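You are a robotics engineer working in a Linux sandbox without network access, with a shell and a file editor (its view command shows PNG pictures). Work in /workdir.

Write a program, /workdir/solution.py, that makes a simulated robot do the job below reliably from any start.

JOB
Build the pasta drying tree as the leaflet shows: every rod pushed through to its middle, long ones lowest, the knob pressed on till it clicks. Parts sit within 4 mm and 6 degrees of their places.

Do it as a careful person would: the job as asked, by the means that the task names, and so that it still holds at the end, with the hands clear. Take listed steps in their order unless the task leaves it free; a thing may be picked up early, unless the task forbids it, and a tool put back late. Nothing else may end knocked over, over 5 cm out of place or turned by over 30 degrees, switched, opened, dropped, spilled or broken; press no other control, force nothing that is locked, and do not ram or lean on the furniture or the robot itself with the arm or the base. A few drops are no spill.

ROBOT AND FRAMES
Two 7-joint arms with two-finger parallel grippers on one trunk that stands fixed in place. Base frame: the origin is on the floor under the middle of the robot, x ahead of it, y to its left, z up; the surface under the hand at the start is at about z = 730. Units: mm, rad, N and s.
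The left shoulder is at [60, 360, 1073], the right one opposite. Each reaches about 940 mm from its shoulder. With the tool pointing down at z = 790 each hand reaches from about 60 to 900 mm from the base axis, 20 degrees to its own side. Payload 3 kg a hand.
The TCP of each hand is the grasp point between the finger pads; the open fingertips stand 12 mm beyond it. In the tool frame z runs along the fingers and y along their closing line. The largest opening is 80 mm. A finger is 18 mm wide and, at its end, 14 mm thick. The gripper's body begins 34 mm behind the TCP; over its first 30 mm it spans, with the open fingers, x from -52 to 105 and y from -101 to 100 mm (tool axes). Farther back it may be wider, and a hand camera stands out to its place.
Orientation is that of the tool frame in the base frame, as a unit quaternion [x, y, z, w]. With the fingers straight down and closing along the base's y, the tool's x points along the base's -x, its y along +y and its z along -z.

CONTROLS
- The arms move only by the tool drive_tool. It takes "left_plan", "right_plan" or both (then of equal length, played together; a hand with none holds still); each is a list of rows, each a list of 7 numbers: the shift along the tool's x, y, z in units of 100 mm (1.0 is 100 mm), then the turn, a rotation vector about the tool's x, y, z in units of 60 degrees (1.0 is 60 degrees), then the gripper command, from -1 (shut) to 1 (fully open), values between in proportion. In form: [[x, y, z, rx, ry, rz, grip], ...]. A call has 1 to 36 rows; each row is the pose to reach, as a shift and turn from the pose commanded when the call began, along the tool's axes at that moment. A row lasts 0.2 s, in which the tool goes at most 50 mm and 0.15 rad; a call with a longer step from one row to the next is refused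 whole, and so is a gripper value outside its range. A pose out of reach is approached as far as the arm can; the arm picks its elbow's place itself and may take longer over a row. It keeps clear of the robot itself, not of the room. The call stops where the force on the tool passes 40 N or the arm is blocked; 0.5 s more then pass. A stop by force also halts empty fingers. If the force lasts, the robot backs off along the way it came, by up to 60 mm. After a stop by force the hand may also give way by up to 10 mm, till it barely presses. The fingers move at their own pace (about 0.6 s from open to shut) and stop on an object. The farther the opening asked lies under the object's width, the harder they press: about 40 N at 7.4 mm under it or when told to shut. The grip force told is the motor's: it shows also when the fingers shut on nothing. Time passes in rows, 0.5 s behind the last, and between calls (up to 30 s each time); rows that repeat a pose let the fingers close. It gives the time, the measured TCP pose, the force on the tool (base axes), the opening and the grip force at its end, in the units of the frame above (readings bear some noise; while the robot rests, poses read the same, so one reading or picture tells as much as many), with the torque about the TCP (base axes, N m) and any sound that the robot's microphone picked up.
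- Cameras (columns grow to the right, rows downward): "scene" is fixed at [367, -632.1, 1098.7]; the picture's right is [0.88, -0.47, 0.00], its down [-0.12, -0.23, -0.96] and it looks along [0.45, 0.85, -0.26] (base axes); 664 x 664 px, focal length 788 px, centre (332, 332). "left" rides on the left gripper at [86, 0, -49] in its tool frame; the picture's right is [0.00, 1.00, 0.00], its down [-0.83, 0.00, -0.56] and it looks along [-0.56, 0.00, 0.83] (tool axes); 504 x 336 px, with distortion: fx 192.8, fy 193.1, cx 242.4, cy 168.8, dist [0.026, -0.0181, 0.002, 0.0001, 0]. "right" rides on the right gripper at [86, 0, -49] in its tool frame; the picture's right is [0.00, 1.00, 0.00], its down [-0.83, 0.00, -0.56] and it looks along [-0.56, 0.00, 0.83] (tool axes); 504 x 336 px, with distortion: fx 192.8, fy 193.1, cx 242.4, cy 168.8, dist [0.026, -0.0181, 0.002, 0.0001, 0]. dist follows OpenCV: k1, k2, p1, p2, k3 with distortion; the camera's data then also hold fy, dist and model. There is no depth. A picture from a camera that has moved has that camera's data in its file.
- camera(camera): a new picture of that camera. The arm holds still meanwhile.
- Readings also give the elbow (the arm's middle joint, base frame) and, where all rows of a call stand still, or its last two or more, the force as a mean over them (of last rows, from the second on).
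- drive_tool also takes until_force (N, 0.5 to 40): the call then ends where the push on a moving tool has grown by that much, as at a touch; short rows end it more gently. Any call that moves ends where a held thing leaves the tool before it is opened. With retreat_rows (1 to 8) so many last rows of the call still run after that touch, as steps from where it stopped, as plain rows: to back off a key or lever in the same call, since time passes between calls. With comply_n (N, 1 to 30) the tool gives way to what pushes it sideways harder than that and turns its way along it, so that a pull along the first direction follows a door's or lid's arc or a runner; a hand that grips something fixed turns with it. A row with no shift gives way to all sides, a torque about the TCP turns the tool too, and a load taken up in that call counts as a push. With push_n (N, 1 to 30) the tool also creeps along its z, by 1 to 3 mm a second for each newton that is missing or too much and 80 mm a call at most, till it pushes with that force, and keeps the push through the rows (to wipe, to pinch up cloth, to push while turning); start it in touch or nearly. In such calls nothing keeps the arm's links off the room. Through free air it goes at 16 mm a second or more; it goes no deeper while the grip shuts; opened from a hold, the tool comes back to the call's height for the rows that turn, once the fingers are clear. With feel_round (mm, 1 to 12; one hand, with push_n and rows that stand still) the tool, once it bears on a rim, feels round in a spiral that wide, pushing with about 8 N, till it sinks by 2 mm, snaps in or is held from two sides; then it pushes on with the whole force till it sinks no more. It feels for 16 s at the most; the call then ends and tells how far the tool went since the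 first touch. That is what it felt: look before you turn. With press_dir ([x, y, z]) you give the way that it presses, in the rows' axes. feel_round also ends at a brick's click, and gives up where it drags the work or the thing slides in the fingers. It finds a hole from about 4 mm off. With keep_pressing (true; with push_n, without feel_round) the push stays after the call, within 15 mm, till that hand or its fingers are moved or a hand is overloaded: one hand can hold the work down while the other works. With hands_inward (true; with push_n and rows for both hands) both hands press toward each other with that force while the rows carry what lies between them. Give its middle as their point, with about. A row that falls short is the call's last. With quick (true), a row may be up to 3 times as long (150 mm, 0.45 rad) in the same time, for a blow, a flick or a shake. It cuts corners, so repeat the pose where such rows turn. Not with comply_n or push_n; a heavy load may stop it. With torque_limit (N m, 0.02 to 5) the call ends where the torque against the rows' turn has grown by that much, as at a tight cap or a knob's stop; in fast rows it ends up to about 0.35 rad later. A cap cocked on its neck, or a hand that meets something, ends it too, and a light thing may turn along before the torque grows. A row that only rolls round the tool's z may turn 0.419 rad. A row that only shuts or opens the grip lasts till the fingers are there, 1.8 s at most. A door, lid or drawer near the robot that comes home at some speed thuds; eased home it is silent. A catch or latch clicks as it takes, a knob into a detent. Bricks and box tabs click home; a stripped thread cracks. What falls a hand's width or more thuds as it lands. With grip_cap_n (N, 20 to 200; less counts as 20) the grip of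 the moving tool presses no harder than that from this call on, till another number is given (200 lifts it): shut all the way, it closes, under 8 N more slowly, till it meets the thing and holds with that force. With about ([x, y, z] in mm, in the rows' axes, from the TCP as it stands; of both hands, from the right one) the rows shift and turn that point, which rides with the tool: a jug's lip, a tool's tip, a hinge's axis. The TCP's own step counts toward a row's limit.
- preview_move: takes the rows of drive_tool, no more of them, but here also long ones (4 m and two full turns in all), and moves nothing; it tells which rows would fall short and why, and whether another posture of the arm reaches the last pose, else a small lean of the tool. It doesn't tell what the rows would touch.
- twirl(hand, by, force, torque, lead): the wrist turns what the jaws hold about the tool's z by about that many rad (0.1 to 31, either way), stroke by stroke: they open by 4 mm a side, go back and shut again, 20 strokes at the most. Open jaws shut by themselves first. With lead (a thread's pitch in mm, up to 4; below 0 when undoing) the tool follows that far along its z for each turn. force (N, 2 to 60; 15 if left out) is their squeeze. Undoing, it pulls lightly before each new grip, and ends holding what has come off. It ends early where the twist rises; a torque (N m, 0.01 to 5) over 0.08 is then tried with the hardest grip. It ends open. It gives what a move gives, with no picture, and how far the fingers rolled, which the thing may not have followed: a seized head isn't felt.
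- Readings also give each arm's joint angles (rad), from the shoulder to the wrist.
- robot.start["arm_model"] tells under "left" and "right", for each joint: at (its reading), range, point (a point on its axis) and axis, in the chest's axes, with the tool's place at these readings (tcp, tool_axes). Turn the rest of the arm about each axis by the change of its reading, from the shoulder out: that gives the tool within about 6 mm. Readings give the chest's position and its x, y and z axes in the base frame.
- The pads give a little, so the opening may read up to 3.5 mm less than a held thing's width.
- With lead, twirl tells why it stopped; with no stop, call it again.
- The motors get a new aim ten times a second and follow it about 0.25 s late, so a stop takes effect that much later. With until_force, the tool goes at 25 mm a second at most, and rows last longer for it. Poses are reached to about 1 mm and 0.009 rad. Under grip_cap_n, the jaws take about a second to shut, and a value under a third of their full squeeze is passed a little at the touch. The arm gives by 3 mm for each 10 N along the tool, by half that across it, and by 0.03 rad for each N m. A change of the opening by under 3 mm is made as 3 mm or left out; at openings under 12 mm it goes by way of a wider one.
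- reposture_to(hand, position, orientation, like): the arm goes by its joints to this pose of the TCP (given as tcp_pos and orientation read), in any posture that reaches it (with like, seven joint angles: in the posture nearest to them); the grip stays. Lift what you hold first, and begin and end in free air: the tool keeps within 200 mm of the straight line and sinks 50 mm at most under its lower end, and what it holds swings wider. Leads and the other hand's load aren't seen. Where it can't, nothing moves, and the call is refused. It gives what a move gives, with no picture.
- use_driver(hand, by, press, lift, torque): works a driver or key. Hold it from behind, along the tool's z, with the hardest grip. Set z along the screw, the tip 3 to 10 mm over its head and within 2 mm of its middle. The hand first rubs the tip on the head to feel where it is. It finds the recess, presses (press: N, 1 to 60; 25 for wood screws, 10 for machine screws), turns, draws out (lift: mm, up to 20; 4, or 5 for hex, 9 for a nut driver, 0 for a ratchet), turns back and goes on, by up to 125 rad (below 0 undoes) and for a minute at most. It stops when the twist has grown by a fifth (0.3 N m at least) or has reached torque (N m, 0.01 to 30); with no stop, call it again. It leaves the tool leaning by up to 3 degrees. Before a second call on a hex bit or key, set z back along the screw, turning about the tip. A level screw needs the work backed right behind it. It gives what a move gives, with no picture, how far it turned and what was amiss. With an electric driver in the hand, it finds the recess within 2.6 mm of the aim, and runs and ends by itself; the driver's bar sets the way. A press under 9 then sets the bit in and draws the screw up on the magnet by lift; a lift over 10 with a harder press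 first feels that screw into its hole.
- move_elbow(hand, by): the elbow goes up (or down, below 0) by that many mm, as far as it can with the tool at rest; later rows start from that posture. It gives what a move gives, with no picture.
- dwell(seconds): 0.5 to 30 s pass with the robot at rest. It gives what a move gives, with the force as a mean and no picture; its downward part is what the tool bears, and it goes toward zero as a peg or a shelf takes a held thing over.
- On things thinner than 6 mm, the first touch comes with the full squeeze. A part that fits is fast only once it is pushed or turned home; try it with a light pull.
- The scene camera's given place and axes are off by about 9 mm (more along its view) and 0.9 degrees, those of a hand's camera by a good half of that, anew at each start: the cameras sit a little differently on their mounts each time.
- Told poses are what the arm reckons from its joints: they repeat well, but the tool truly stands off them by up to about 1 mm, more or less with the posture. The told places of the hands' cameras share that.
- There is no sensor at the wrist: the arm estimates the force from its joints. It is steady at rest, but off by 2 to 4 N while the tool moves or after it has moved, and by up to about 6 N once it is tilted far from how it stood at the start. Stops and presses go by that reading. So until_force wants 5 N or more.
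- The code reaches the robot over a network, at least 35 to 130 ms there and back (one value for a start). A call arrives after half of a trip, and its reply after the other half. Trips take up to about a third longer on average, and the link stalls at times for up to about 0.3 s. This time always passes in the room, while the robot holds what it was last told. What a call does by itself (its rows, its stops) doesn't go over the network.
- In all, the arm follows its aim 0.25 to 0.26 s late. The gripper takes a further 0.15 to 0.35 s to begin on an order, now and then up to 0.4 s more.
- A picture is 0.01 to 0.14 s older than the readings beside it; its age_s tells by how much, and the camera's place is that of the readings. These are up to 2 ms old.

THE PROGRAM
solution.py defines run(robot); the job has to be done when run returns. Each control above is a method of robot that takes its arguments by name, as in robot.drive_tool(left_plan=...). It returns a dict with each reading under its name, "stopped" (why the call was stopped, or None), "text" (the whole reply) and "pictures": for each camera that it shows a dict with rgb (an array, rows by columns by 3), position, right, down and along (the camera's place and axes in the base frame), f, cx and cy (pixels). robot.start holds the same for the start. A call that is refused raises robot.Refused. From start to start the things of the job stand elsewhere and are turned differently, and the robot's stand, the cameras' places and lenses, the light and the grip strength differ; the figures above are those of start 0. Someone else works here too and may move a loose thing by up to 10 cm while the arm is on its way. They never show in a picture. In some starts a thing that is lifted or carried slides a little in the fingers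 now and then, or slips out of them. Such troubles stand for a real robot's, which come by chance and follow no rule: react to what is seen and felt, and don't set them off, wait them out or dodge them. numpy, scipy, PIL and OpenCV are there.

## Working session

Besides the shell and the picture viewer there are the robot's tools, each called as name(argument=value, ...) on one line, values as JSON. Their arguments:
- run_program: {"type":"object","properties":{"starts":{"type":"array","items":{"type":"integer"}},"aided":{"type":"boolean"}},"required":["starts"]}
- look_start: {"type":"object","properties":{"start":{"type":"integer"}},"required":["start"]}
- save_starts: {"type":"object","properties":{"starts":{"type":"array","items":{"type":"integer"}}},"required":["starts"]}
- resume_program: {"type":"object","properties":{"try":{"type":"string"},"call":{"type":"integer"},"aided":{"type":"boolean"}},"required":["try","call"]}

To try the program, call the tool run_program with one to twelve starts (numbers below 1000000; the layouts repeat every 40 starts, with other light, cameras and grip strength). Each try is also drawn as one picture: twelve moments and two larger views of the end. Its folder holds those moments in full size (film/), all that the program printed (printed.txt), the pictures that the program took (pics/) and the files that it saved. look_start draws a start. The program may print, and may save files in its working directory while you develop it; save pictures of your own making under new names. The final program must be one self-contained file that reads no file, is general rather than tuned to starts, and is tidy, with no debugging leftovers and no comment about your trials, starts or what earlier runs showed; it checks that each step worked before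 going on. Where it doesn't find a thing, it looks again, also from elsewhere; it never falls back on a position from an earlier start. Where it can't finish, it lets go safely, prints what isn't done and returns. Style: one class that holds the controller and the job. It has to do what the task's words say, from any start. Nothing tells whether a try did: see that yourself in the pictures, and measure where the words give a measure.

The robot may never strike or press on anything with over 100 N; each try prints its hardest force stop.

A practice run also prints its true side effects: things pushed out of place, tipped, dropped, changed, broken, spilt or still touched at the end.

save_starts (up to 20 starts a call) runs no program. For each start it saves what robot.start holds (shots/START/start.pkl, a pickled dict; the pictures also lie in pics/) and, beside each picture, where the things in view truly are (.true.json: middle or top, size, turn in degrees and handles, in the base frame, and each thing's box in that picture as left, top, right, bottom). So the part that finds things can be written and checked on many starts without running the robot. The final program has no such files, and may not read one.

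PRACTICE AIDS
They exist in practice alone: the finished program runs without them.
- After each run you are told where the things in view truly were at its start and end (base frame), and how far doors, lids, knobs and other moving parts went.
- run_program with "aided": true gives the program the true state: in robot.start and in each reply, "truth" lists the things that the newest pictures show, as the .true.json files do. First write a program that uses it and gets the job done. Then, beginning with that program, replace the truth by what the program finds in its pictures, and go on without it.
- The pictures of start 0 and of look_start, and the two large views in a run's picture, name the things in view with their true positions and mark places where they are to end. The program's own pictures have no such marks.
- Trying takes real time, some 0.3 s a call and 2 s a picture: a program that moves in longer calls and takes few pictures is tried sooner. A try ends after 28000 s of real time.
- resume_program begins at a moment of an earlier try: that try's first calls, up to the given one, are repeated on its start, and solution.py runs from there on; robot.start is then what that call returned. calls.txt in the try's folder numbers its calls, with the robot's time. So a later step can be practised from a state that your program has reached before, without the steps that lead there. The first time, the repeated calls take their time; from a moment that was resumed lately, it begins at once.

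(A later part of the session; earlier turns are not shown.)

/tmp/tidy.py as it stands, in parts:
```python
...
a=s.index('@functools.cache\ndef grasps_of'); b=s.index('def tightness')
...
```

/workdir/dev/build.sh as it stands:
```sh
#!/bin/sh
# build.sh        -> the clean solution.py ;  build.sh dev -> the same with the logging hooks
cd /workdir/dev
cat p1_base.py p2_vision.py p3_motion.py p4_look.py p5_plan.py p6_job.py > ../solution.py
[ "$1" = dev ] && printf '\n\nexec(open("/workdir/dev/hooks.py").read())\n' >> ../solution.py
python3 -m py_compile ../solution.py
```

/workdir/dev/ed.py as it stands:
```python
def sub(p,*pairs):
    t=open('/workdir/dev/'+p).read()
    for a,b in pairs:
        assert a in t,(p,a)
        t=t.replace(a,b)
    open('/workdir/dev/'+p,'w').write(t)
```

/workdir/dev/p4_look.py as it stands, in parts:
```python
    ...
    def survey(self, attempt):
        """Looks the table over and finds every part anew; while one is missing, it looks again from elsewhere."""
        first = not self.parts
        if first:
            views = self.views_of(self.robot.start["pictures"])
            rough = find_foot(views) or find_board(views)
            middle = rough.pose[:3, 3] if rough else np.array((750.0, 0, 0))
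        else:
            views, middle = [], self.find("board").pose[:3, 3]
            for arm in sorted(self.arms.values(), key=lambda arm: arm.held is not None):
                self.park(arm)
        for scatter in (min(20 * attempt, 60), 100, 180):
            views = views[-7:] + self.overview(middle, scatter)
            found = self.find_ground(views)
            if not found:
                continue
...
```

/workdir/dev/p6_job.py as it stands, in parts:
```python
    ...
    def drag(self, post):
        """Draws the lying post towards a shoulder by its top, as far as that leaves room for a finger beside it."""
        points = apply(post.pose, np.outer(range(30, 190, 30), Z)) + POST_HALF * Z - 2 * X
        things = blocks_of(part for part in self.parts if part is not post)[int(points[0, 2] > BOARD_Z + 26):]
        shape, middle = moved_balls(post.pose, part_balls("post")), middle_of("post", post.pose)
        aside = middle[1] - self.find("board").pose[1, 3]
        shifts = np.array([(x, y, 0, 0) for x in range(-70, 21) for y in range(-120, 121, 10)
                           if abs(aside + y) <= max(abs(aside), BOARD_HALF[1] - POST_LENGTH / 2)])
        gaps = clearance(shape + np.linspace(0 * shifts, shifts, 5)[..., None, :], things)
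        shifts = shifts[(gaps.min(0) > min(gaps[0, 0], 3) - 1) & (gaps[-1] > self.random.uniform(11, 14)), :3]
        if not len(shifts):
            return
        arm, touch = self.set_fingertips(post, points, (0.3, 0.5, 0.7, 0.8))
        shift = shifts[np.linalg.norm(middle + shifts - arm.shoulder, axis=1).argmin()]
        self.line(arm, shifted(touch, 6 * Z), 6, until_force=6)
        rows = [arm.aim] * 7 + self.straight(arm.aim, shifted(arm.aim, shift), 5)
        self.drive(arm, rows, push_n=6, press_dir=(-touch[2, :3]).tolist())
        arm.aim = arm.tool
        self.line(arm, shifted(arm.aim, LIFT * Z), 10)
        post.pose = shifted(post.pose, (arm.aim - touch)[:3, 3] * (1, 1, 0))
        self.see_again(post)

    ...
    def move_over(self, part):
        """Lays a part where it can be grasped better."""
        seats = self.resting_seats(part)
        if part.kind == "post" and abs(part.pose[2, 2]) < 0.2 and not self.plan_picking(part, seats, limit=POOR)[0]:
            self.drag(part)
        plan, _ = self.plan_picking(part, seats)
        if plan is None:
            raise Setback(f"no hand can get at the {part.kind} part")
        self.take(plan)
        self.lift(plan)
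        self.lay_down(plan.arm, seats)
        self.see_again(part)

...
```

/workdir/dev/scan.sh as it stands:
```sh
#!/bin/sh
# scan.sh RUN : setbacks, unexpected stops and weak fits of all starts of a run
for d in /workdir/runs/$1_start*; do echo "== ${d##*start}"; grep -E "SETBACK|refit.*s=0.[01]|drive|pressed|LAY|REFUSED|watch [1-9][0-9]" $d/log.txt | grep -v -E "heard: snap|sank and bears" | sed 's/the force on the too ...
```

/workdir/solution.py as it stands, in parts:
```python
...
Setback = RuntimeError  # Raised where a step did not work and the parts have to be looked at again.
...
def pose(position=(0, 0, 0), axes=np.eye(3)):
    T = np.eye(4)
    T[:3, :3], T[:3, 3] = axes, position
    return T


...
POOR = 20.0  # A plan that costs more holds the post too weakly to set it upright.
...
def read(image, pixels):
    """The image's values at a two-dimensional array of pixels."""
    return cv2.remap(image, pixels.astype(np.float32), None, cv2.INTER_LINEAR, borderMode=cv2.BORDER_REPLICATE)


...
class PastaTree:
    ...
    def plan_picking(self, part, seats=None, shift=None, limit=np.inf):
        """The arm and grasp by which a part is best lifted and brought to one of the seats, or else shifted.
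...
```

run_program(starts=[390,391,392,393,394,395,396,397,398,399,400], aided=true)

```text
start 390: the program ran to its end; ended at 471 s after 471 calls; force stops 0; side effects: none; picture: runs/062_start390/film.png
truly, at the start (base frame, mm): marble foot middle [749.0, 91.0, 757.0], turned -91.0 degrees; drying tree post middle [854.0, 107.0, 758.0], turned -163.0 degrees; long drying rod middle [747.0, -184.0, 759.0], turned -1.0 degrees; long drying rod middle [748.0, -64.0, 759.0], turned -1.0 degrees; medium drying rod middle [746.0, -264.0, 759.0], turned -1.0 degrees; medium drying rod middle [747.0, -144.0, 759.0], turned -1.0 degrees; short drying rod middle [748.0, -104.0, 759.0], turned -1.0 degrees; short drying rod middle [746.0, -224.0, 759.0], turned -1.0 degrees; top knob middle [677.0, 293.0, 757.0], turned 61.0 degrees; black work board middle [749.0, 81.0, 746.0], turned -91.0 degrees
truly, at the end (base frame, mm): marble foot middle [749.0, 91.0, 757.0], turned -91.0 degrees; drying tree post middle [749.0, 91.0, 871.0], turned 90.0 degrees; long drying rod middle [749.0, 90.0, 873.0], turned -1.0 degrees; long drying rod middle [749.0, 90.0, 851.0], turned 90.0 degrees; medium drying rod middle [749.0, 92.0, 895.0], turned 90.0 degrees; medium drying rod middle [749.0, 91.0, 917.0], turned -1.0 degrees; short drying rod middle [750.0, 91.0, 939.0], turned 90.0 degrees; short drying rod middle [750.0, 91.0, 961.0], turned 0.0 degrees; top knob middle [749.0, 91.0, 1003.0], turned 107.0 degrees
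The drying tree is built.

start 391: the program ran to its end; ended at 487 s after 482 calls; force stops 0; side effects: none; picture: runs/062_start391/film.png
truly, at the start (base frame, mm): marble foot middle [743.0, 68.0, 757.0], turned -93.0 degrees; drying tree post middle [852.0, 96.0, 758.0], turned 7.0 degrees; long drying rod middle [727.0, -206.0, 759.0], turned -3.0 degrees; long drying rod middle [734.0, -87.0, 759.0], turned -3.0 degrees; medium drying rod middle [722.0, -286.0, 759.0], turned -3.0 degrees; medium drying rod middle [729.0, -166.0, 759.0], turned -3.0 degrees; short drying rod middle [732.0, -127.0, 759.0], turned -3.0 degrees; short drying rod middle [725.0, -246.0, 759.0], turned -3.0 degrees; top knob middle [677.0, 357.0, 757.0], turned 60.0 degrees; black work board middle [742.0, 58.0, 746.0], turned -93.0 degrees
truly, at the end (base frame, mm): marble foot middle [743.0, 68.0, 757.0], turned -93.0 degrees; drying tree post middle [743.0, 68.0, 871.0], turned 87.0 degrees; long drying rod middle [743.0, 68.0, 873.0], turned -3.0 degrees; long drying rod middle [743.0, 68.0, 851.0], turned 87.0 degrees; medium drying rod middle [744.0, 68.0, 895.0], turned 87.0 degrees; medium drying rod middle [743.0, 68.0, 917.0], turned -3.0 degrees; short drying rod middle [743.0, 68.0, 961.0], turned -3.0 degrees; short drying rod middle [743.0, 69.0, 939.0], turned 87.0 degrees; top knob middle [743.0, 68.0, 1003.0], turned 100.0 degrees
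The drying tree is built.

start 392: the program ran to its end; ended at 500 s after 494 calls; force stops 0; side effects: none; picture: runs/062_start392/film.png
truly, at the start (base frame, mm): marble foot middle [749.0, 59.0, 757.0], turned -91.0 degrees; drying tree post middle [807.0, 323.0, 758.0], turned -139.0 degrees; long drying rod middle [746.0, -216.0, 759.0], turned -1.0 degrees; long drying rod middle [747.0, -96.0, 759.0], turned -1.0 degrees; medium drying rod middle [745.0, -296.0, 759.0], turned -1.0 degrees; medium drying rod middle [746.0, -176.0, 759.0], turned -1.0 degrees; short drying rod middle [747.0, -136.0, 759.0], turned -1.0 degrees; short drying rod middle [746.0, -256.0, 759.0], turned -1.0 degrees; top knob middle [674.0, 215.0, 757.0], turned -79.0 degrees; black work board middle [749.0, 49.0, 746.0], turned -91.0 degrees
truly, at the end (base frame, mm): marble foot middle [749.0, 59.0, 757.0], turned -91.0 degrees; drying tree post middle [749.0, 59.0, 871.0], turned 89.0 degrees; long drying rod middle [748.0, 59.0, 851.0], turned 89.0 degrees; long drying rod middle [748.0, 59.0, 873.0], turned -1.0 degrees; medium drying rod middle [748.0, 59.0, 895.0], turned 89.0 degrees; medium drying rod middle [749.0, 59.0, 917.0], turned -1.0 degrees; short drying rod middle [748.0, 59.0, 939.0], turned 89.0 degrees; short drying rod middle [748.0, 59.0, 961.0], turned -1.0 degrees; top knob middle [749.0, 59.0, 1003.0], turned 103.0 degrees
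The drying tree is built.

start 393: the program ran to its end; ended at 506 s after 491 calls; force stops 0; side effects: none; picture: runs/062_start393/film.png
truly, at the start (base frame, mm): marble foot middle [729.0, 104.0, 757.0], turned -86.0 degrees; drying tree post middle [834.0, 223.0, 758.0], turned -158.0 degrees; long drying rod middle [749.0, -170.0, 759.0], turned 4.0 degrees; long drying rod middle [740.0, -50.0, 759.0], turned 4.0 degrees; medium drying rod middle [755.0, -250.0, 759.0], turned 4.0 degrees; medium drying rod middle [746.0, -130.0, 759.0], turned 4.0 degrees; short drying rod middle [743.0, -90.0, 759.0], turned 4.0 degrees; short drying rod middle [752.0, -210.0, 759.0], turned 4.0 degrees; top knob middle [630.0, 267.0, 757.0], turned 6.0 degrees; black work board middle [730.0, 94.0, 746.0], turned -86.0 degrees
truly, at the end (base frame, mm): marble foot middle [729.0, 104.0, 757.0], turned -86.0 degrees; drying tree post middle [729.0, 104.0, 871.0], turned 94.0 degrees; long drying rod middle [729.0, 104.0, 873.0], turned 4.0 degrees; long drying rod middle [729.0, 104.0, 851.0], turned 94.0 degrees; medium drying rod middle [729.0, 104.0, 895.0], turned 94.0 degrees; medium drying rod middle [729.0, 104.0, 917.0], turned 4.0 degrees; short drying rod middle [729.0, 104.0, 961.0], turned 4.0 degrees; short drying rod middle [729.0, 104.0, 939.0], turned 94.0 degrees; top knob middle [729.0, 104.0, 1003.0], turned -151.0 degrees
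The drying tree is built.

start 394: the program ran to its end; ended at 484 s after 484 calls; force stops 0; side effects: none; picture: runs/062_start394/film.png
truly, at the start (base frame, mm): marble foot middle [721.0, 185.0, 757.0], turned -93.0 degrees; drying tree post middle [782.0, 507.0, 758.0], turned -81.0 degrees; long drying rod middle [704.0, -89.0, 759.0], turned -3.0 degrees; long drying rod middle [711.0, 30.0, 759.0], turned -3.0 degrees; medium drying rod middle [699.0, -169.0, 759.0], turned -3.0 degrees; medium drying rod middle [706.0, -50.0, 759.0], turned -3.0 degrees; short drying rod middle [709.0, -10.0, 759.0], turned -3.0 degrees; short drying rod middle [702.0, -129.0, 759.0], turned -3.0 degrees; top knob middle [630.0, 485.0, 757.0], turned -26.0 degrees; black work board middle [720.0, 175.0, 746.0], turned -93.0 degrees
truly, at the end (base frame, mm): marble foot middle [721.0, 185.0, 757.0], turned -93.0 degrees; drying tree post middle [721.0, 185.0, 871.0], turned 87.0 degrees; long drying rod middle [720.0, 184.0, 851.0], turned 86.0 degrees; long drying rod middle [720.0, 185.0, 873.0], turned -4.0 degrees; medium drying rod middle [720.0, 185.0, 895.0], turned 87.0 degrees; medium drying rod middle [720.0, 184.0, 917.0], turned -3.0 degrees; short drying rod middle [721.0, 184.0, 961.0], turned -3.0 degrees; short drying rod middle [720.0, 184.0, 939.0], turned 86.0 degrees; top knob middle [721.0, 185.0, 1003.0], turned 67.0 degrees
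The drying tree is built.

start 395: the program ran to its end; ended at 475 s after 492 calls; force stops 0; side effects: none; picture: runs/062_start395/film.png
truly, at the start (base frame, mm): marble foot middle [755.0, 225.0, 757.0], turned -91.0 degrees; drying tree post middle [875.0, 390.0, 758.0], turned 26.0 degrees; long drying rod middle [751.0, -50.0, 759.0], turned -1.0 degrees; long drying rod middle [753.0, 70.0, 759.0], turned -1.0 degrees; medium drying rod middle [750.0, -130.0, 759.0], turned -1.0 degrees; medium drying rod middle [751.0, -10.0, 759.0], turned -1.0 degrees; short drying rod middle [752.0, 30.0, 759.0], turned -1.0 degrees; short drying rod middle [750.0, -90.0, 759.0], turned -1.0 degrees; top knob middle [747.0, 567.0, 757.0], turned -169.0 degrees; black work board middle [754.0, 215.0, 746.0], turned -91.0 degrees
truly, at the end (base frame, mm): marble foot middle [755.0, 225.0, 757.0], turned -91.0 degrees; drying tree post middle [755.0, 225.0, 871.0], turned 89.0 degrees; long drying rod middle [755.0, 225.0, 873.0], turned -1.0 degrees; long drying rod middle [755.0, 224.0, 851.0], turned 89.0 degrees; medium drying rod middle [754.0, 226.0, 895.0], turned 89.0 degrees; medium drying rod middle [755.0, 226.0, 917.0], turned -1.0 degrees; short drying rod middle [755.0, 224.0, 961.0], turned -1.0 degrees; short drying rod middle [755.0, 226.0, 939.0], turned 89.0 degrees; top knob middle [755.0, 225.0, 1003.0], turned 67.0 degrees
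The drying tree is built.

start 396: the program ran to its end; ended at 490 s after 477 calls; force stops 0; side effects: none; picture: runs/062_start396/film.png
truly, at the start (base frame, mm): marble foot middle [727.0, 211.0, 757.0], turned -86.0 degrees; drying tree post middle [718.0, 567.0, 758.0], turned 83.0 degrees; long drying rod middle [748.0, -64.0, 759.0], turned 4.0 degrees; long drying rod middle [739.0, 56.0, 759.0], turned 4.0 degrees; medium drying rod middle [754.0, -143.0, 759.0], turned 4.0 degrees; medium drying rod middle [745.0, -24.0, 759.0], turned 4.0 degrees; short drying rod middle [742.0, 16.0, 759.0], turned 4.0 degrees; short drying rod middle [751.0, -103.0, 759.0], turned 4.0 degrees; top knob middle [618.0, 176.0, 757.0], turned -154.0 degrees; black work board middle [728.0, 201.0, 746.0], turned -86.0 degrees
truly, at the end (base frame, mm): marble foot middle [727.0, 211.0, 757.0], turned -86.0 degrees; drying tree post middle [727.0, 211.0, 871.0], turned 95.0 degrees; long drying rod middle [726.0, 211.0, 873.0], turned 4.0 degrees; long drying rod middle [728.0, 210.0, 851.0], turned 94.0 degrees; medium drying rod middle [727.0, 211.0, 895.0], turned 94.0 degrees; medium drying rod middle [726.0, 211.0, 917.0], turned 4.0 degrees; short drying rod middle [727.0, 211.0, 961.0], turned 5.0 degrees; short drying rod middle [728.0, 211.0, 939.0], turned 95.0 degrees; top knob middle [727.0, 211.0, 1003.0], turned 112.0 degrees
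The drying tree is built.

start 397: the program ran to its end; ended at 482 s after 475 calls; force stops 0; side effects: none; picture: runs/062_start397/film.png
truly, at the start (base frame, mm): marble foot middle [730.0, 165.0, 757.0], turned -90.0 degrees; drying tree post middle [855.0, 147.0, 758.0], turned -169.0 degrees; long drying rod middle [732.0, -110.0, 759.0], turned 0.0 degrees; long drying rod middle [731.0, 10.0, 759.0], turned 0.0 degrees; medium drying rod middle [733.0, -190.0, 759.0], turned 0.0 degrees; medium drying rod middle [732.0, -70.0, 759.0], turned 0.0 degrees; short drying rod middle [731.0, -30.0, 759.0], turned 0.0 degrees; short drying rod middle [732.0, -150.0, 759.0], turned 0.0 degrees; top knob middle [668.0, 489.0, 757.0], turned 94.0 degrees; black work board middle [730.0, 155.0, 746.0], turned -90.0 degrees
truly, at the end (base frame, mm): marble foot middle [730.0, 165.0, 757.0], turned -90.0 degrees; drying tree post middle [730.0, 165.0, 871.0], turned 90.0 degrees; long drying rod middle [729.0, 165.0, 873.0], turned 0.0 degrees; long drying rod middle [730.0, 165.0, 851.0], turned 91.0 degrees; medium drying rod middle [730.0, 165.0, 917.0], turned 0.0 degrees; medium drying rod middle [730.0, 166.0, 895.0], turned 91.0 degrees; short drying rod middle [730.0, 165.0, 961.0], turned 0.0 degrees; short drying rod middle [730.0, 165.0, 939.0], turned 90.0 degrees; top knob middle [730.0, 165.0, 1003.0], turned 100.0 degrees
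The drying tree is built.

start 398: the program ran to its end; ended at 501 s after 511 calls; force stops 0; side effects: none; picture: runs/062_start398/film.png
truly, at the start (base frame, mm): marble foot middle [725.0, 84.0, 757.0], turned -94.0 degrees; drying tree post middle [779.0, 342.0, 758.0], turned -117.0 degrees; long drying rod middle [706.0, -190.0, 759.0], turned -4.0 degrees; long drying rod middle [714.0, -71.0, 759.0], turned -4.0 degrees; medium drying rod middle [700.0, -270.0, 759.0], turned -4.0 degrees; medium drying rod middle [709.0, -150.0, 759.0], turned -4.0 degrees; short drying rod middle [711.0, -111.0, 759.0], turned -4.0 degrees; short drying rod middle [703.0, -230.0, 759.0], turned -4.0 degrees; top knob middle [616.0, 243.0, 757.0], turned -169.0 degrees; black work board middle [724.0, 74.0, 746.0], turned -94.0 degrees
truly, at the end (base frame, mm): marble foot middle [725.0, 84.0, 757.0], turned -94.0 degrees; drying tree post middle [725.0, 84.0, 871.0], turned 86.0 degrees; long drying rod middle [725.0, 83.0, 873.0], turned -4.0 degrees; long drying rod middle [724.0, 84.0, 851.0], turned 86.0 degrees; medium drying rod middle [725.0, 84.0, 895.0], turned 86.0 degrees; medium drying rod middle [725.0, 84.0, 917.0], turned -4.0 degrees; short drying rod middle [725.0, 84.0, 961.0], turned -4.0 degrees; short drying rod middle [725.0, 84.0, 939.0], turned 86.0 degrees; top knob middle [725.0, 84.0, 1003.0], turned 99.0 degrees
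The drying tree is built.

start 399: the program ran to its end; ended at 489 s after 466 calls; force stops 0; side effects: none; picture: runs/062_start399/film.png
truly, at the start (base frame, mm): marble foot middle [729.0, 75.0, 757.0], turned -93.0 degrees; drying tree post middle [819.0, 211.0, 758.0], turned 87.0 degrees; long drying rod middle [715.0, -200.0, 759.0], turned -3.0 degrees; long drying rod middle [721.0, -80.0, 759.0], turned -3.0 degrees; medium drying rod middle [710.0, -279.0, 759.0], turned -3.0 degrees; medium drying rod middle [717.0, -160.0, 759.0], turned -3.0 degrees; short drying rod middle [719.0, -120.0, 759.0], turned -3.0 degrees; short drying rod middle [712.0, -240.0, 759.0], turned -3.0 degrees; top knob middle [681.0, 429.0, 757.0], turned 12.0 degrees; black work board middle [729.0, 65.0, 746.0], turned -93.0 degrees
truly, at the end (base frame, mm): marble foot middle [729.0, 75.0, 757.0], turned -93.0 degrees; drying tree post middle [729.0, 75.0, 871.0], turned 87.0 degrees; long drying rod middle [729.0, 75.0, 873.0], turned -3.0 degrees; long drying rod middle [730.0, 75.0, 851.0], turned 87.0 degrees; medium drying rod middle [729.0, 75.0, 895.0], turned 87.0 degrees; medium drying rod middle [729.0, 76.0, 917.0], turned -3.0 degrees; short drying rod middle [729.0, 75.0, 961.0], turned -3.0 degrees; short drying rod middle [729.0, 75.0, 939.0], turned 87.0 degrees; top knob middle [729.0, 75.0, 1003.0], turned 116.0 degrees
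The drying tree is built.

start 400: the program ran to its end; ended at 535 s after 523 calls; force stops 0; side effects: none; picture: runs/062_start400/film.png
truly, at the start (base frame, mm): marble foot middle [757.0, 196.0, 757.0], turned -87.0 degrees; drying tree post middle [933.0, 276.0, 746.0], turned 157.0 degrees; long drying rod middle [772.0, -78.0, 759.0], turned 3.0 degrees; long drying rod middle [766.0, 42.0, 759.0], turned 3.0 degrees; medium drying rod middle [777.0, -158.0, 759.0], turned 3.0 degrees; medium drying rod middle [770.0, -38.0, 759.0], turned 3.0 degrees; short drying rod middle [768.0, 2.0, 759.0], turned 3.0 degrees; short drying rod middle [775.0, -118.0, 759.0], turned 3.0 degrees; top knob middle [692.0, 377.0, 757.0], turned 6.0 degrees; black work board middle [758.0, 186.0, 746.0], turned -87.0 degrees
truly, at the end (base frame, mm): marble foot middle [760.0, 197.0, 757.0], turned -87.0 degrees; drying tree post middle [760.0, 197.0, 871.0], turned 93.0 degrees; long drying rod middle [760.0, 196.0, 851.0], turned 93.0 degrees; long drying rod middle [759.0, 197.0, 873.0], turned 3.0 degrees; medium drying rod middle [760.0, 197.0, 895.0], turned 93.0 degrees; medium drying rod middle [760.0, 198.0, 917.0], turned 3.0 degrees; short drying rod middle [759.0, 197.0, 961.0], turned 3.0 degrees; short drying rod middle [760.0, 198.0, 939.0], turned 93.0 degrees; top knob middle [760.0, 197.0, 1003.0], turned 129.0 degrees
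The drying tree is built.
```

```bash
cd /workdir; cp dev/p*.py dev/bak/; dev/scan.sh 062 150 6 | grep -B1 -v '^==' | grep -v '^--'; grep -E "DO|meas|drive" runs/062_start400/log.txt | sed -E 's/ s [0-9./ ]+ base/ base/' | cut -c1-130 | awk '/DO/{print; n=0} /meas|drive/{n++; if (n==1 || /F *$/ || /drive/) print}' | head -50
```

```text
== 391
  97.0  drive left False stopped in row 3 (left hand): FORCE [-2.1  1.3  0.3] left 8.7 w 32.5 []
== 392
  68.9 LAY DOWN
  76.7  drive left False stopped in row 7 (left hand): FORCE [2.4 1.  2. ] left 1.5 w 29.2 []
== 393
 422.9  watch 27s cam [376.8 206.9 993.4] holder z [ 0.7  0.8 -0. ]
== 400
 101.7 LAY DOWN
 112.2  drive left False stopped in row 7 (left hand): FORCE [ 1.7  0.7 -0.9] left 4.9 w 32.9 []
 243.3  drive right False stopped in row 4 (right hand): FORCE [-0.2  0.  -0.5] left 23.9 w 9.0 []
  31.5 DO the post into the foot
 101.7 LAY DOWN
 112.2  drive left False stopped in row 7 (left hand): the force on the tool changed by as much as was asked; the c [] F [ 1.7  0.
 149.1  drive left False stopped in row 2 (left hand): it sank and bears again, or is held from two sides; the comm [] F [-1.3  4.
 152.7  meas#20 out=0.4 tip [ 0.6 -0.2] ang=1.11 base [757.  197.1 771.8] F 
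 152.7 DO a green rod into bore 1
 177.4  meas#24 out=-172.1 tip [1.  2.7] ang=0.51 base [757.  196.6 852.2] F [-0.3  1.4  0.3]
 198.0  meas#33 out=0.3 tip [-1.3  1.3] ang=0.10 base [756.9 196.2 852.2] F 
 198.0 DO a green rod into bore 2
 226.1  meas#37 out=-174.0 tip [-7.6 -4.8] ang=2.48 base [757.4 196.3 874.5] F [ 0.   0.5 -0.5]
 243.3  drive right False stopped in row 4 (right hand): the force on the tool changed by as much as was asked; the  [] F [-0.2  0
 257.0  meas#50 out=-0.3 tip [-0.9 -0.7] ang=0.10 base [759.5 197.1 874.6] F 
 257.0 DO a yellow rod into bore 3
 279.1  meas#54 out=-156.4 tip [ 1.1 -0.4] ang=0.32 base [758.9 197.7 896.5] F [-1.   0.8  0.5]
 298.3  meas#62 out=0.1 tip [-1.8  1.2] ang=0.32 base [759.1 197.3 896.6] F 
 298.3 DO a yellow rod into bore 4
 321.8  meas#66 out=-156.0 tip [1.6 0.6] ang=0.64 base [759.7 197.8 918.5] F [-0.3 -0.3  0.1]
 341.2  meas#74 out=-0.1 tip [-0.5 -0.8] ang=0.13 base [759.4 197.3 918.2] F 
 341.2 DO a red rod into bore 5
 368.0  meas#78 out=-133.3 tip [-8.8  6.4] ang=3.50 base [758.8 197.5 940.2] F [-0.5  1.4  0.8]
 385.2  meas#85 out=0.2 tip [-0.8  0.7] ang=0.10 base [758.8 197.1 940.5] F 
 385.2 DO a red rod into bore 6
 413.3  meas#89 out=-134.3 tip [-11.7  -7.5] ang=4.61 base [759.6 197.3 962.4] F [-0.1 -0.5 -0.9]
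 430.7  meas#96 out=-0.5 tip [-0.8 -0.4] ang=0.12 base [759.5 197.1 962.3] F 
 430.7 DO the knob onto the post
 467.2  meas#100 out=37.2 tip [ 0.2 -0.3] ang=3.12 base [759.6 196.  982.2] F [ 0.5  3.1 -5.6]
 474.9  drive left True None ['heard: snap'] F [-2.6  6.4 10.2] left 9.1 w 29.2 []
 479.0  meas#103 out=-0.6 tip [-1.2  1.4] ang=2.68 base [759.7 196.5 982. ] F 
```

```bash
cd /workdir && sed -n '/DO a green rod into bore 2/,/DO a yellow rod into bore 3/p' runs/062_start400/log.txt | cut -c1-170 | tail -n +6
```

```text
 211.0  refit#36 green held s=0.52 n=176 moved [-0.2 -0.1 -0.4] [0.1 0.2 0. ]
 215.7  route 0s [[765, 41, 815], [649, 127, 814], [608, 121, 804], [578, 149, 820], [583, 186, 875]]
 226.1  watch 0s cam [731.9 390.2 948.9] holder z [ 0.2  0.5 -0.8]
 226.1  refit#37 green held s=0.49 n=192 moved [-3.7  0.2 -1.1] [0.  2.5 0. ]
 226.1  meas#37 out=-174.0 tip [-7.6 -4.8] ang=2.48 s 0.48/58 0.48/82 0.40/54 0.49/97 0.35/31 0.54/223 base [757.4 196.3 874.5] F [ 0.   0.5 -0.5]
 229.3  meas#38 out=-151.9 tip [-1.4  0.9] ang=0.32 s 0.43/65 0.53/80 0.41/55 0.48/97 0.38/15 0.54/230 base [757.5 196.5 874.6] F [-0.9 -0.5 -0.2]
 230.7  meas#39 out=-151.8 tip [-0.2  0.8] ang=0.35 s 0.43/65 0.54/79 0.43/55 0.49/97 0.40/13 0.54/217 base [757.4 196.6 874.5] F [-0.4 -0.4 -0.6]
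 232.4  meas#40 out=-138.0 tip [-0.8  0.5] ang=0.34 s 0.43/60 0.58/74 0.34/42 0.47/97 0.40/12 0.54/211 base [757.5 196.1 874.5] F [-0.6  0.  -0.1]
 234.0  meas#41 out=-129.9 tip [-0.2  0.1] ang=0.11 s 0.41/57 0.57/74 0.30/36 0.50/150 0.40/12 0.53/221 base [757.4 196.3 874.5] F [-0.3  0.1  0.5]
 236.1  meas#42 out=-106.4 tip [-0.8 -0.4] ang=0.18 s 0.46/56 0.57/75 0.26/20 0.47/97 0.37/15 0.53/219 base [757.6 196.2 874.5] F [-0.6 -0.5  1.1]
 238.6  meas#43 out=-70.4 tip [-0.4 -0. ] ang=0.38 s 0.50/85 0.53/74 0.36/25 0.49/97 0.40/17 0.53/204 base [757.6 196.3 874.5] F [-0.4  0.5 -0.5]
 241.3  meas#44 out=-34.6 tip [ 0.2 -0.1] ang=0.51 s 0.46/90 0.54/70 0.37/37 0.48/97 0.44/22 0.56/126 base [757.7 196.4 874.5] F [-1.   0.1 -0.6]
 243.3  drive right False stopped in row 4 (right hand): the force on the tool changed by as much as was asked; the  [] F [-0.2  0.  -0.5] left 23.9 w 9.0 []
 243.3  refit#45 green held s=0.50 n=204 moved [ 0.2 -0.  -0.1] [-0.  -0.1 -0. ]
 243.3  meas#45 out=-25.8 tip [0.5 0.6] ang=0.58 s 0.44/97 0.54/69 0.37/38 0.46/96 0.42/18 0.58/85 base [759.6 197.  874.6] F [-0.2  0.  -0.5]
 243.3  refit#46 green held s=0.49 n=203 moved [-0.6  0.2 -0.3] [0.1 0.2 0. ]
 243.3  meas#46 out=-25.9 tip [0.5 0.7] ang=0.54 s 0.45/95 0.54/69 0.37/38 0.48/100 0.43/25 0.58/92 base [759.5 197.1 874.6] F [-0.2  0.  -0.5]
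 250.1  meas#47 out=-25.8 tip [0.2 0.5] ang=0.18 s 0.45/95 0.53/69 0.35/37 0.49/96 0.42/15 0.60/72 base [759.5 197.2 874.5] F [-0.4  0.  -0.5]
 251.7  meas#48 out=-15.9 tip [0.1 0.8] ang=0.25 s 0.43/105 0.52/67 0.37/36 0.48/96 0.46/24 0.59/76 base [759.5 197.1 874.6] F [-0.4 -0.1  0.2]
 253.4  meas#49 out=-0.4 tip [ 1.  -0.1] ang=0.23 s 0.37/119 0.54/64 0.37/34 0.47/96 0.47/24 0.57/44 base [759.9 197.1 874.5] F [-1.2 -0.6  0.3]
 257.0  meas#50 out=-0.3 tip [-0.9 -0.7] ang=0.10 s 0.41/131 0.51/77 0.50/92 0.51/102 0.41/80 0.51/89 base [759.5 197.1 874.6] F 
 257.0 DO a yellow rod into bore 3
```

```bash
cd /workdir/dev && cat > /tmp/e.py <<'EOF'
from ed import sub
sub('p6_job.py',
('''not self.plan_picking(part, seats, limit=POOR)[0]:
            self.drag(part)
''','''not self.plan_picking(part, seats, limit=POOR)[0]:
            with contextlib.suppress(Setback):
                self.drag(part)
'''),
('''        if not len(shifts):
            return
''','''        if not len(shifts):
            raise Setback("there is no room to draw the post to")
'''))
sub('p4_look.py',
('''            middle = rough.pose[:3, 3] if rough else np.array((750.0, 0, 0))
''','''            middle = rough.pose[:3, 3] if rough else 750 * X  # With no hint the cameras search straight ahead.
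'''))
EOF
PYTHONPATH=. python3 /tmp/e.py; ./build.sh; cd ..; awk 'length>120{print FILENAME": "FNR}' solution.py; grep -nE "open\(|exec\(|pickle|truth|import os|print\(" solution.py; grep -n "#" solution.py | grep -v "# -----" | cut -c1-170; python3 -m pyflakes solution.py 2>&1 | head; wc solution.py
```

```text
482:        shut = [(a, b) for a, b in zip(path, path[1:]) if not is_open(a, b)]
1204:            def is_open(a, b):
1956:                print(f"Setback: {setback}; looking again.")
1973:                print(f"While clearing the hands: {setback}.")
1975:        print("Not done: " + "; ".join(undone) if undone else "The drying tree is built.")
24:Setback = RuntimeError  # Raised where a step did not work and the parts have to be looked at again.
27:# Foot: origin in the middle of its top, x along the long side of the socket.
30:# Post: origin on the shoulder that rests on the foot, z up to the peg, x as the foot's.
35:# The bores from the bottom up: height, the post's axis that they follow, and their rod's colour.
38:# Rod: origin in its middle, z along it.
41:# Knob: origin in the middle of its bored end, z to its tip; outline as (z, radius).
47:# Board: origin in the middle of its top. On it stand a wooden holder and the rack's two rails (centre, half size).
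49:# Leaflet: origin in the middle of its lower edge, x away from the reader.
133:# Joint angles are those of the right arm; the left one reads the odd joints with the other sign.
226:# The robot and what it holds are balls (x, y, z, radius); the room is made of rounded blocks.
345:POOR = 20.0  # A plan that costs more holds the post too weakly to set it upright.
420:    # How far the jaws are skewed against the knob's axis, where they meet it, its width there, and the cost.
436:    # For a rod that lies flat in a tight place: anywhere along it, with the fingertips just under its axis.
491:# An edge sample is a row: point, tangent, the normals of the two faces that meet there, the way out
492:# of its tone, its tone, and when it shows: as an outline only, with either face, or with both faces.
584:# Whatever a fit may move is a node with a pose. A chain of nodes leads from the base frame to a camera
585:# or to a part; a "stand" is a hand at the time of a picture.
586:GAMMA = 1.5  # With this power of the pixel values a blurred edge stays in its place.
727:    if part.hand and part.kind in ROD_LENGTH:  # Seen lengthwise, a rod may glare.
812:# The least support with which a part counts as found, as seen where it is expected, and as still standing.
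1412:            middle = rough.pose[:3, 3] if rough else 750 * X  # With no hint the cameras search straight ahead.
1506:            doubtful = len(shifts) == 1 and apart(stood, foot.pose)[0] > 2  # A shoved foot means a leaning post.
1615:            trust = 0.15 if part.kind == "post" or not back else 0.04  # Close by, glare and cut-off ends mislead.
1731:            # Most of the tool's error is new with each move, so the part is reckoned from near the aim.
1736:            if step.kind in ROUND:  # A rod has to go in level even where the post leans.
1790:                continue  # The hand's own camera sees the rod end-on, so it takes two views from the side.
1796:                while inside <= out < before - 1.5:  # The post gives within its play before a part slides.
1823:            if jammed or askew and abs(out) > 4:  # A part that is askew jams and shoves the foot along.
1930:                if arm.held.kind == "post":  # It may have slid into its socket.
python3.13: No module named pyflakes
  1979  13465 103715 solution.py
```

```bash
cd /workdir && python3 - <<'EOF'
import ast,re,collections
src=open('solution.py').read(); t=ast.parse(src)
words=collections.Counter(re.findall(r'[A-Za-z_]\w*',src))
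names=set()
for n in ast.walk(t):
    if isinstance(n,(ast.FunctionDef,ast.ClassDef)): names.add(n.name)
    if isinstance(n,ast.Name) and isinstance(n.ctx,ast.Store): names.add(n.id)
    if isinstance(n,ast.alias): names.add((n.asname or n.name).split('.')[-1])
    if isinstance(n,ast.Attribute) and isinstance(n.ctx,ast.Store): names.add(n.attr)
print('once:',[n for n in names if words[n]<2])
for f in ast.walk(t):
    if isinstance(f,ast.FunctionDef):
        loads={n.id for n in ast.walk(f) if isinstance(n,ast.Name) and isinstance(n.ctx,ast.Load)}
        st={n.id for n in ast.walk(f) if isinstance(n,ast.Name) and isinstance(n.ctx,ast.Store)}|{a.arg for a in f.args.args}
        u=st-loads-{'_','self'}
        if u: print(f.name,u)
EOF
ls runs | grep -E "start(40[1-9]|41[0-9]|42[0-9]|43[0-9])$"; cp solution.py dev/bak/solution_clean_063.py; cp dev/p*.py dev/bak/
```

```text
once: ['__init__']
```

run_program(starts=[401,402,403,404,405,406,407,408,409,410])

```text
start 401: the program ran to its end; ended at 470 s after 462 calls; force stops 0; side effects: none; picture: runs/063_start401/film.png
truly, at the start (base frame, mm): marble foot middle [751.0, 194.0, 757.0], turned -88.0 degrees; drying tree post middle [778.0, 489.0, 758.0], turned -139.0 degrees; long drying rod middle [760.0, -80.0, 759.0], turned 2.0 degrees; long drying rod middle [756.0, 40.0, 759.0], turned 2.0 degrees; medium drying rod middle [763.0, -160.0, 759.0], turned 2.0 degrees; medium drying rod middle [759.0, -40.0, 759.0], turned 2.0 degrees; short drying rod middle [758.0, 0.0, 759.0], turned 2.0 degrees; short drying rod middle [761.0, -120.0, 759.0], turned 2.0 degrees; top knob middle [673.0, 510.0, 757.0], turned -43.0 degrees; black work board middle [752.0, 184.0, 746.0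], turned -88.0 degrees
truly, at the end (base frame, mm): marble foot middle [751.0, 194.0, 757.0], turned -88.0 degrees; drying tree post middle [751.0, 194.0, 871.0], turned 92.0 degrees; long drying rod middle [751.0, 195.0, 873.0], turned 2.0 degrees; long drying rod middle [752.0, 195.0, 851.0], turned 92.0 degrees; medium drying rod middle [752.0, 195.0, 895.0], turned 92.0 degrees; medium drying rod middle [753.0, 194.0, 917.0], turned 2.0 degrees; short drying rod middle [752.0, 195.0, 961.0], turned 1.0 degrees; short drying rod middle [751.0, 194.0, 939.0], turned 92.0 degrees; top knob middle [751.0, 194.0, 1003.0], turned 102.0 degrees
The drying tree is built.

start 402: the program ran to its end; ended at 607 s after 538 calls; force stops 0; side effects: none; picture: runs/063_start402/film.png
truly, at the start (base frame, mm): marble foot middle [789.0, 137.0, 757.0], turned -89.0 degrees; drying tree post middle [813.0, 480.0, 758.0], turned -97.0 degrees; long drying rod middle [795.0, -138.0, 759.0], turned 1.0 degrees; long drying rod middle [792.0, -18.0, 759.0], turned 1.0 degrees; medium drying rod middle [796.0, -218.0, 759.0], turned 1.0 degrees; medium drying rod middle [794.0, -98.0, 759.0], turned 1.0 degrees; short drying rod middle [793.0, -58.0, 759.0], turned 1.0 degrees; short drying rod middle [795.0, -178.0, 759.0], turned 1.0 degrees; top knob middle [750.0, 310.0, 757.0], turned -33.0 degrees; black work board middle [789.0, 127.0, 746.0], turned -89.0 degrees
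truly, at the end (base frame, mm): marble foot middle [789.0, 137.0, 757.0], turned -89.0 degrees; drying tree post middle [789.0, 138.0, 871.0], turned 91.0 degrees; long drying rod middle [790.0, 137.0, 851.0], turned 91.0 degrees; long drying rod middle [790.0, 137.0, 873.0], turned 1.0 degrees; medium drying rod middle [791.0, 138.0, 917.0], turned 1.0 degrees; medium drying rod middle [789.0, 137.0, 895.0], turned 91.0 degrees; short drying rod middle [789.0, 138.0, 961.0], turned 1.0 degrees; short drying rod middle [790.0, 136.0, 939.0], turned 91.0 degrees; top knob middle [789.0, 138.0, 1003.0], turned 83.0 degrees
Setback: the post part did not come up; looking again.
The drying tree is built.

start 403: the program ran to its end; ended at 497 s after 491 calls; force stops 0; side effects: none; picture: runs/063_start403/film.png
truly, at the start (base frame, mm): marble foot middle [729.0, 59.0, 757.0], turned -84.0 degrees; drying tree post middle [826.0, 179.0, 865.0], turned -99.0 degrees; long drying rod middle [760.0, -215.0, 759.0], turned 6.0 degrees; long drying rod middle [746.0, -95.0, 759.0], turned 6.0 degrees; medium drying rod middle [768.0, -294.0, 759.0], turned 6.0 degrees; medium drying rod middle [755.0, -175.0, 759.0], turned 6.0 degrees; short drying rod middle [751.0, -135.0, 759.0], turned 6.0 degrees; short drying rod middle [764.0, -254.0, 759.0], turned 6.0 degrees; top knob middle [621.0, 65.0, 757.0], turned -25.0 degrees; black work board middle [730.0, 49.0, 746.0], turned -84.0 degrees
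truly, at the end (base frame, mm): marble foot middle [729.0, 59.0, 757.0], turned -84.0 degrees; drying tree post middle [729.0, 59.0, 871.0], turned -83.0 degrees; long drying rod middle [729.0, 58.0, 873.0], turned 7.0 degrees; long drying rod middle [728.0, 59.0, 851.0], turned 97.0 degrees; medium drying rod middle [728.0, 58.0, 895.0], turned 97.0 degrees; medium drying rod middle [729.0, 59.0, 917.0], turned 6.0 degrees; short drying rod middle [729.0, 58.0, 961.0], turned 6.0 degrees; short drying rod middle [728.0, 59.0, 939.0], turned 97.0 degrees; top knob middle [729.0, 59.0, 1003.0], turned 86.0 degrees
The drying tree is built.

start 404: the program ran to its end; ended at 485 s after 477 calls; force stops 0; side effects: none; picture: runs/063_start404/film.png
truly, at the start (base frame, mm): marble foot middle [750.0, 80.0, 757.0], turned -89.0 degrees; drying tree post middle [877.0, 205.0, 758.0], turned 4.0 degrees; long drying rod middle [757.0, -195.0, 759.0], turned 1.0 degrees; long drying rod middle [754.0, -75.0, 759.0], turned 1.0 degrees; medium drying rod middle [758.0, -275.0, 759.0], turned 1.0 degrees; medium drying rod middle [756.0, -155.0, 759.0], turned 1.0 degrees; short drying rod middle [755.0, -115.0, 759.0], turned 1.0 degrees; short drying rod middle [758.0, -235.0, 759.0], turned 1.0 degrees; top knob middle [648.0, 244.0, 757.0], turned -83.0 degrees; black work board middle [751.0, 70.0, 746.0], turned -89.0 degrees
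truly, at the end (base frame, mm): marble foot middle [750.0, 80.0, 757.0], turned -89.0 degrees; drying tree post middle [750.0, 80.0, 871.0], turned 91.0 degrees; long drying rod middle [750.0, 79.0, 873.0], turned 1.0 degrees; long drying rod middle [750.0, 80.0, 851.0], turned 91.0 degrees; medium drying rod middle [750.0, 80.0, 895.0], turned 91.0 degrees; medium drying rod middle [750.0, 80.0, 917.0], turned 1.0 degrees; short drying rod middle [751.0, 79.0, 961.0], turned 1.0 degrees; short drying rod middle [751.0, 79.0, 939.0], turned 91.0 degrees; top knob middle [750.0, 80.0, 1003.0], turned 99.0 degrees
The drying tree is built.

start 405: the program ran to its end; ended at 625 s after 566 calls; force stops 0; side effects: none; picture: runs/063_start405/film.png
truly, at the start (base frame, mm): marble foot middle [753.0, 45.0, 757.0], turned -90.0 degrees; drying tree post middle [854.0, 268.0, 758.0], turned -175.0 degrees; long drying rod middle [755.0, -230.0, 759.0], turned 0.0 degrees; long drying rod middle [754.0, -110.0, 759.0], turned 0.0 degrees; medium drying rod middle [755.0, -310.0, 759.0], turned 0.0 degrees; medium drying rod middle [754.0, -190.0, 759.0], turned 0.0 degrees; short drying rod middle [754.0, -150.0, 759.0], turned 0.0 degrees; short drying rod middle [755.0, -270.0, 759.0], turned 0.0 degrees; top knob middle [701.0, 280.0, 757.0], turned -70.0 degrees; black work board middle [753.0, 35.0, 746.0], turned -90.0 degrees
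truly, at the end (base frame, mm): marble foot middle [753.0, 45.0, 757.0], turned -90.0 degrees; drying tree post middle [753.0, 45.0, 871.0], turned 90.0 degrees; long drying rod middle [753.0, 45.0, 873.0], turned 0.0 degrees; long drying rod middle [753.0, 45.0, 851.0], turned 90.0 degrees; medium drying rod middle [754.0, 45.0, 895.0], turned 90.0 degrees; medium drying rod middle [753.0, 45.0, 917.0], turned 0.0 degrees; short drying rod middle [754.0, 45.0, 961.0], turned 0.0 degrees; short drying rod middle [753.0, 46.0, 939.0], turned 90.0 degrees; top knob middle [753.0, 45.0, 1003.0], turned 109.0 degrees
Setback: the left arm stopped on its way: stopped (left hand): the held thing left the tool; the commanded pose is now the measured one; looking again.
Setback: the right arm stopped on its way: stopped (right hand): the held thing left the tool; the commanded pose is now the measured one; looking again.
The drying tree is built.

start 406: the program ran to its end; ended at 501 s after 491 calls; force stops 0; side effects: none; picture: runs/063_start406/film.png
truly, at the start (base frame, mm): marble foot middle [760.0, 140.0, 757.0], turned -87.0 degrees; drying tree post middle [791.0, 429.0, 758.0], turned 102.0 degrees; long drying rod middle [772.0, -135.0, 759.0], turned 3.0 degrees; long drying rod middle [767.0, -15.0, 759.0], turned 3.0 degrees; medium drying rod middle [776.0, -215.0, 759.0], turned 3.0 degrees; medium drying rod middle [770.0, -95.0, 759.0], turned 3.0 degrees; short drying rod middle [769.0, -55.0, 759.0], turned 3.0 degrees; short drying rod middle [774.0, -175.0, 759.0], turned 3.0 degrees; top knob middle [679.0, 441.0, 757.0], turned -91.0 degrees; black work board middle [760.0, 130.0, 746.0], turned -87.0 degrees
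truly, at the end (base frame, mm): marble foot middle [760.0, 140.0, 757.0], turned -87.0 degrees; drying tree post middle [760.0, 140.0, 871.0], turned 93.0 degrees; long drying rod middle [760.0, 140.0, 873.0], turned 2.0 degrees; long drying rod middle [759.0, 139.0, 851.0], turned 93.0 degrees; medium drying rod middle [759.0, 140.0, 895.0], turned 93.0 degrees; medium drying rod middle [759.0, 140.0, 917.0], turned 3.0 degrees; short drying rod middle [759.0, 140.0, 961.0], turned 2.0 degrees; short drying rod middle [759.0, 140.0, 939.0], turned 93.0 degrees; top knob middle [760.0, 140.0, 1003.0], turned 83.0 degrees
The drying tree is built.

start 407: the program ran to its end; ended at 505 s after 480 calls; force stops 0; side effects: none; picture: runs/063_start407/film.png
truly, at the start (base frame, mm): marble foot middle [708.0, 108.0, 757.0], turned -89.0 degrees; drying tree post middle [772.0, 244.0, 758.0], turned 102.0 degrees; long drying rod middle [714.0, -167.0, 759.0], turned 1.0 degrees; long drying rod middle [711.0, -47.0, 759.0], turned 1.0 degrees; medium drying rod middle [716.0, -247.0, 759.0], turned 1.0 degrees; medium drying rod middle [713.0, -127.0, 759.0], turned 1.0 degrees; short drying rod middle [712.0, -87.0, 759.0], turned 1.0 degrees; short drying rod middle [715.0, -207.0, 759.0], turned 1.0 degrees; top knob middle [596.0, 297.0, 757.0], turned 145.0 degrees; black work board middle [708.0, 98.0, 746.0], turned -89.0 degrees
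truly, at the end (base frame, mm): marble foot middle [708.0, 108.0, 757.0], turned -89.0 degrees; drying tree post middle [708.0, 108.0, 871.0], turned 91.0 degrees; long drying rod middle [708.0, 107.0, 873.0], turned 1.0 degrees; long drying rod middle [708.0, 107.0, 851.0], turned 91.0 degrees; medium drying rod middle [707.0, 107.0, 895.0], turned 91.0 degrees; medium drying rod middle [708.0, 107.0, 917.0], turned 1.0 degrees; short drying rod middle [708.0, 107.0, 961.0], turned 1.0 degrees; short drying rod middle [707.0, 107.0, 939.0], turned 91.0 degrees; top knob middle [708.0, 108.0, 1003.0], turned 101.0 degrees
The drying tree is built.

start 408: the program ran to its end; ended at 456 s after 475 calls; force stops 0; side effects: none; picture: runs/063_start408/film.png
truly, at the start (base frame, mm): marble foot middle [720.0, 132.0, 757.0], turned -93.0 degrees; drying tree post middle [836.0, 174.0, 758.0], turned 171.0 degrees; long drying rod middle [706.0, -143.0, 759.0], turned -3.0 degrees; long drying rod middle [712.0, -23.0, 759.0], turned -3.0 degrees; medium drying rod middle [702.0, -223.0, 759.0], turned -3.0 degrees; medium drying rod middle [708.0, -103.0, 759.0], turned -3.0 degrees; short drying rod middle [710.0, -63.0, 759.0], turned -3.0 degrees; short drying rod middle [704.0, -183.0, 759.0], turned -3.0 degrees; top knob middle [662.0, 429.0, 757.0], turned -105.0 degrees; black work board middle [720.0, 122.0, 746.0], turned -93.0 degrees
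truly, at the end (base frame, mm): marble foot middle [720.0, 132.0, 757.0], turned -93.0 degrees; drying tree post middle [720.0, 132.0, 871.0], turned 87.0 degrees; long drying rod middle [720.0, 131.0, 873.0], turned -3.0 degrees; long drying rod middle [720.0, 132.0, 851.0], turned 87.0 degrees; medium drying rod middle [720.0, 132.0, 895.0], turned 87.0 degrees; medium drying rod middle [721.0, 132.0, 917.0], turned -3.0 degrees; short drying rod middle [720.0, 131.0, 961.0], turned -3.0 degrees; short drying rod middle [720.0, 133.0, 939.0], turned 87.0 degrees; top knob middle [720.0, 132.0, 1003.0], turned 68.0 degrees
The drying tree is built.

start 409: the program ran to its end; ended at 501 s after 480 calls; force stops 0; side effects: none; picture: runs/063_start409/film.png
truly, at the start (base frame, mm): marble foot middle [726.0, 43.0, 757.0], turned -89.0 degrees; drying tree post middle [851.0, 229.0, 758.0], turned 164.0 degrees; long drying rod middle [729.0, -232.0, 759.0], turned 1.0 degrees; long drying rod middle [728.0, -112.0, 759.0], turned 1.0 degrees; medium drying rod middle [730.0, -312.0, 759.0], turned 1.0 degrees; medium drying rod middle [729.0, -192.0, 759.0], turned 1.0 degrees; short drying rod middle [728.0, -152.0, 759.0], turned 1.0 degrees; short drying rod middle [730.0, -272.0, 759.0], turned 1.0 degrees; top knob middle [632.0, 303.0, 757.0], turned -142.0 degrees; black work board middle [726.0, 33.0, 746.0], turned -89.0 degrees
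truly, at the end (base frame, mm): marble foot middle [726.0, 43.0, 757.0], turned -89.0 degrees; drying tree post middle [726.0, 43.0, 871.0], turned 91.0 degrees; long drying rod middle [726.0, 43.0, 873.0], turned 1.0 degrees; long drying rod middle [726.0, 43.0, 851.0], turned 91.0 degrees; medium drying rod middle [726.0, 43.0, 895.0], turned 91.0 degrees; medium drying rod middle [725.0, 43.0, 917.0], turned 1.0 degrees; short drying rod middle [726.0, 43.0, 961.0], turned 1.0 degrees; short drying rod middle [725.0, 44.0, 939.0], turned 91.0 degrees; top knob middle [726.0, 43.0, 1003.0], turned 69.0 degrees
The drying tree is built.

start 410: the program ran to its end; ended at 484 s after 480 calls; force stops 0; side effects: none; picture: runs/063_start410/film.png
truly, at the start (base frame, mm): marble foot middle [787.0, 157.0, 757.0], turned -88.0 degrees; drying tree post middle [900.0, 294.0, 758.0], turned 23.0 degrees; long drying rod middle [796.0, -118.0, 759.0], turned 2.0 degrees; long drying rod middle [792.0, 2.0, 759.0], turned 2.0 degrees; medium drying rod middle [799.0, -198.0, 759.0], turned 2.0 degrees; medium drying rod middle [795.0, -78.0, 759.0], turned 2.0 degrees; short drying rod middle [794.0, -38.0, 759.0], turned 2.0 degrees; short drying rod middle [797.0, -158.0, 759.0], turned 2.0 degrees; top knob middle [686.0, 453.0, 757.0], turned 89.0 degrees; black work board middle [788.0, 147.0, 746.0], turned -88.0 degrees
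truly, at the end (base frame, mm): marble foot middle [787.0, 157.0, 757.0], turned -88.0 degrees; drying tree post middle [787.0, 157.0, 871.0], turned 92.0 degrees; long drying rod middle [787.0, 157.0, 873.0], turned 2.0 degrees; long drying rod middle [788.0, 156.0, 851.0], turned 92.0 degrees; medium drying rod middle [788.0, 157.0, 895.0], turned 92.0 degrees; medium drying rod middle [787.0, 157.0, 917.0], turned 2.0 degrees; short drying rod middle [787.0, 157.0, 961.0], turned 1.0 degrees; short drying rod middle [788.0, 157.0, 939.0], turned 91.0 degrees; top knob middle [787.0, 157.0, 1003.0], turned 106.0 degrees
The drying tree is built.
```

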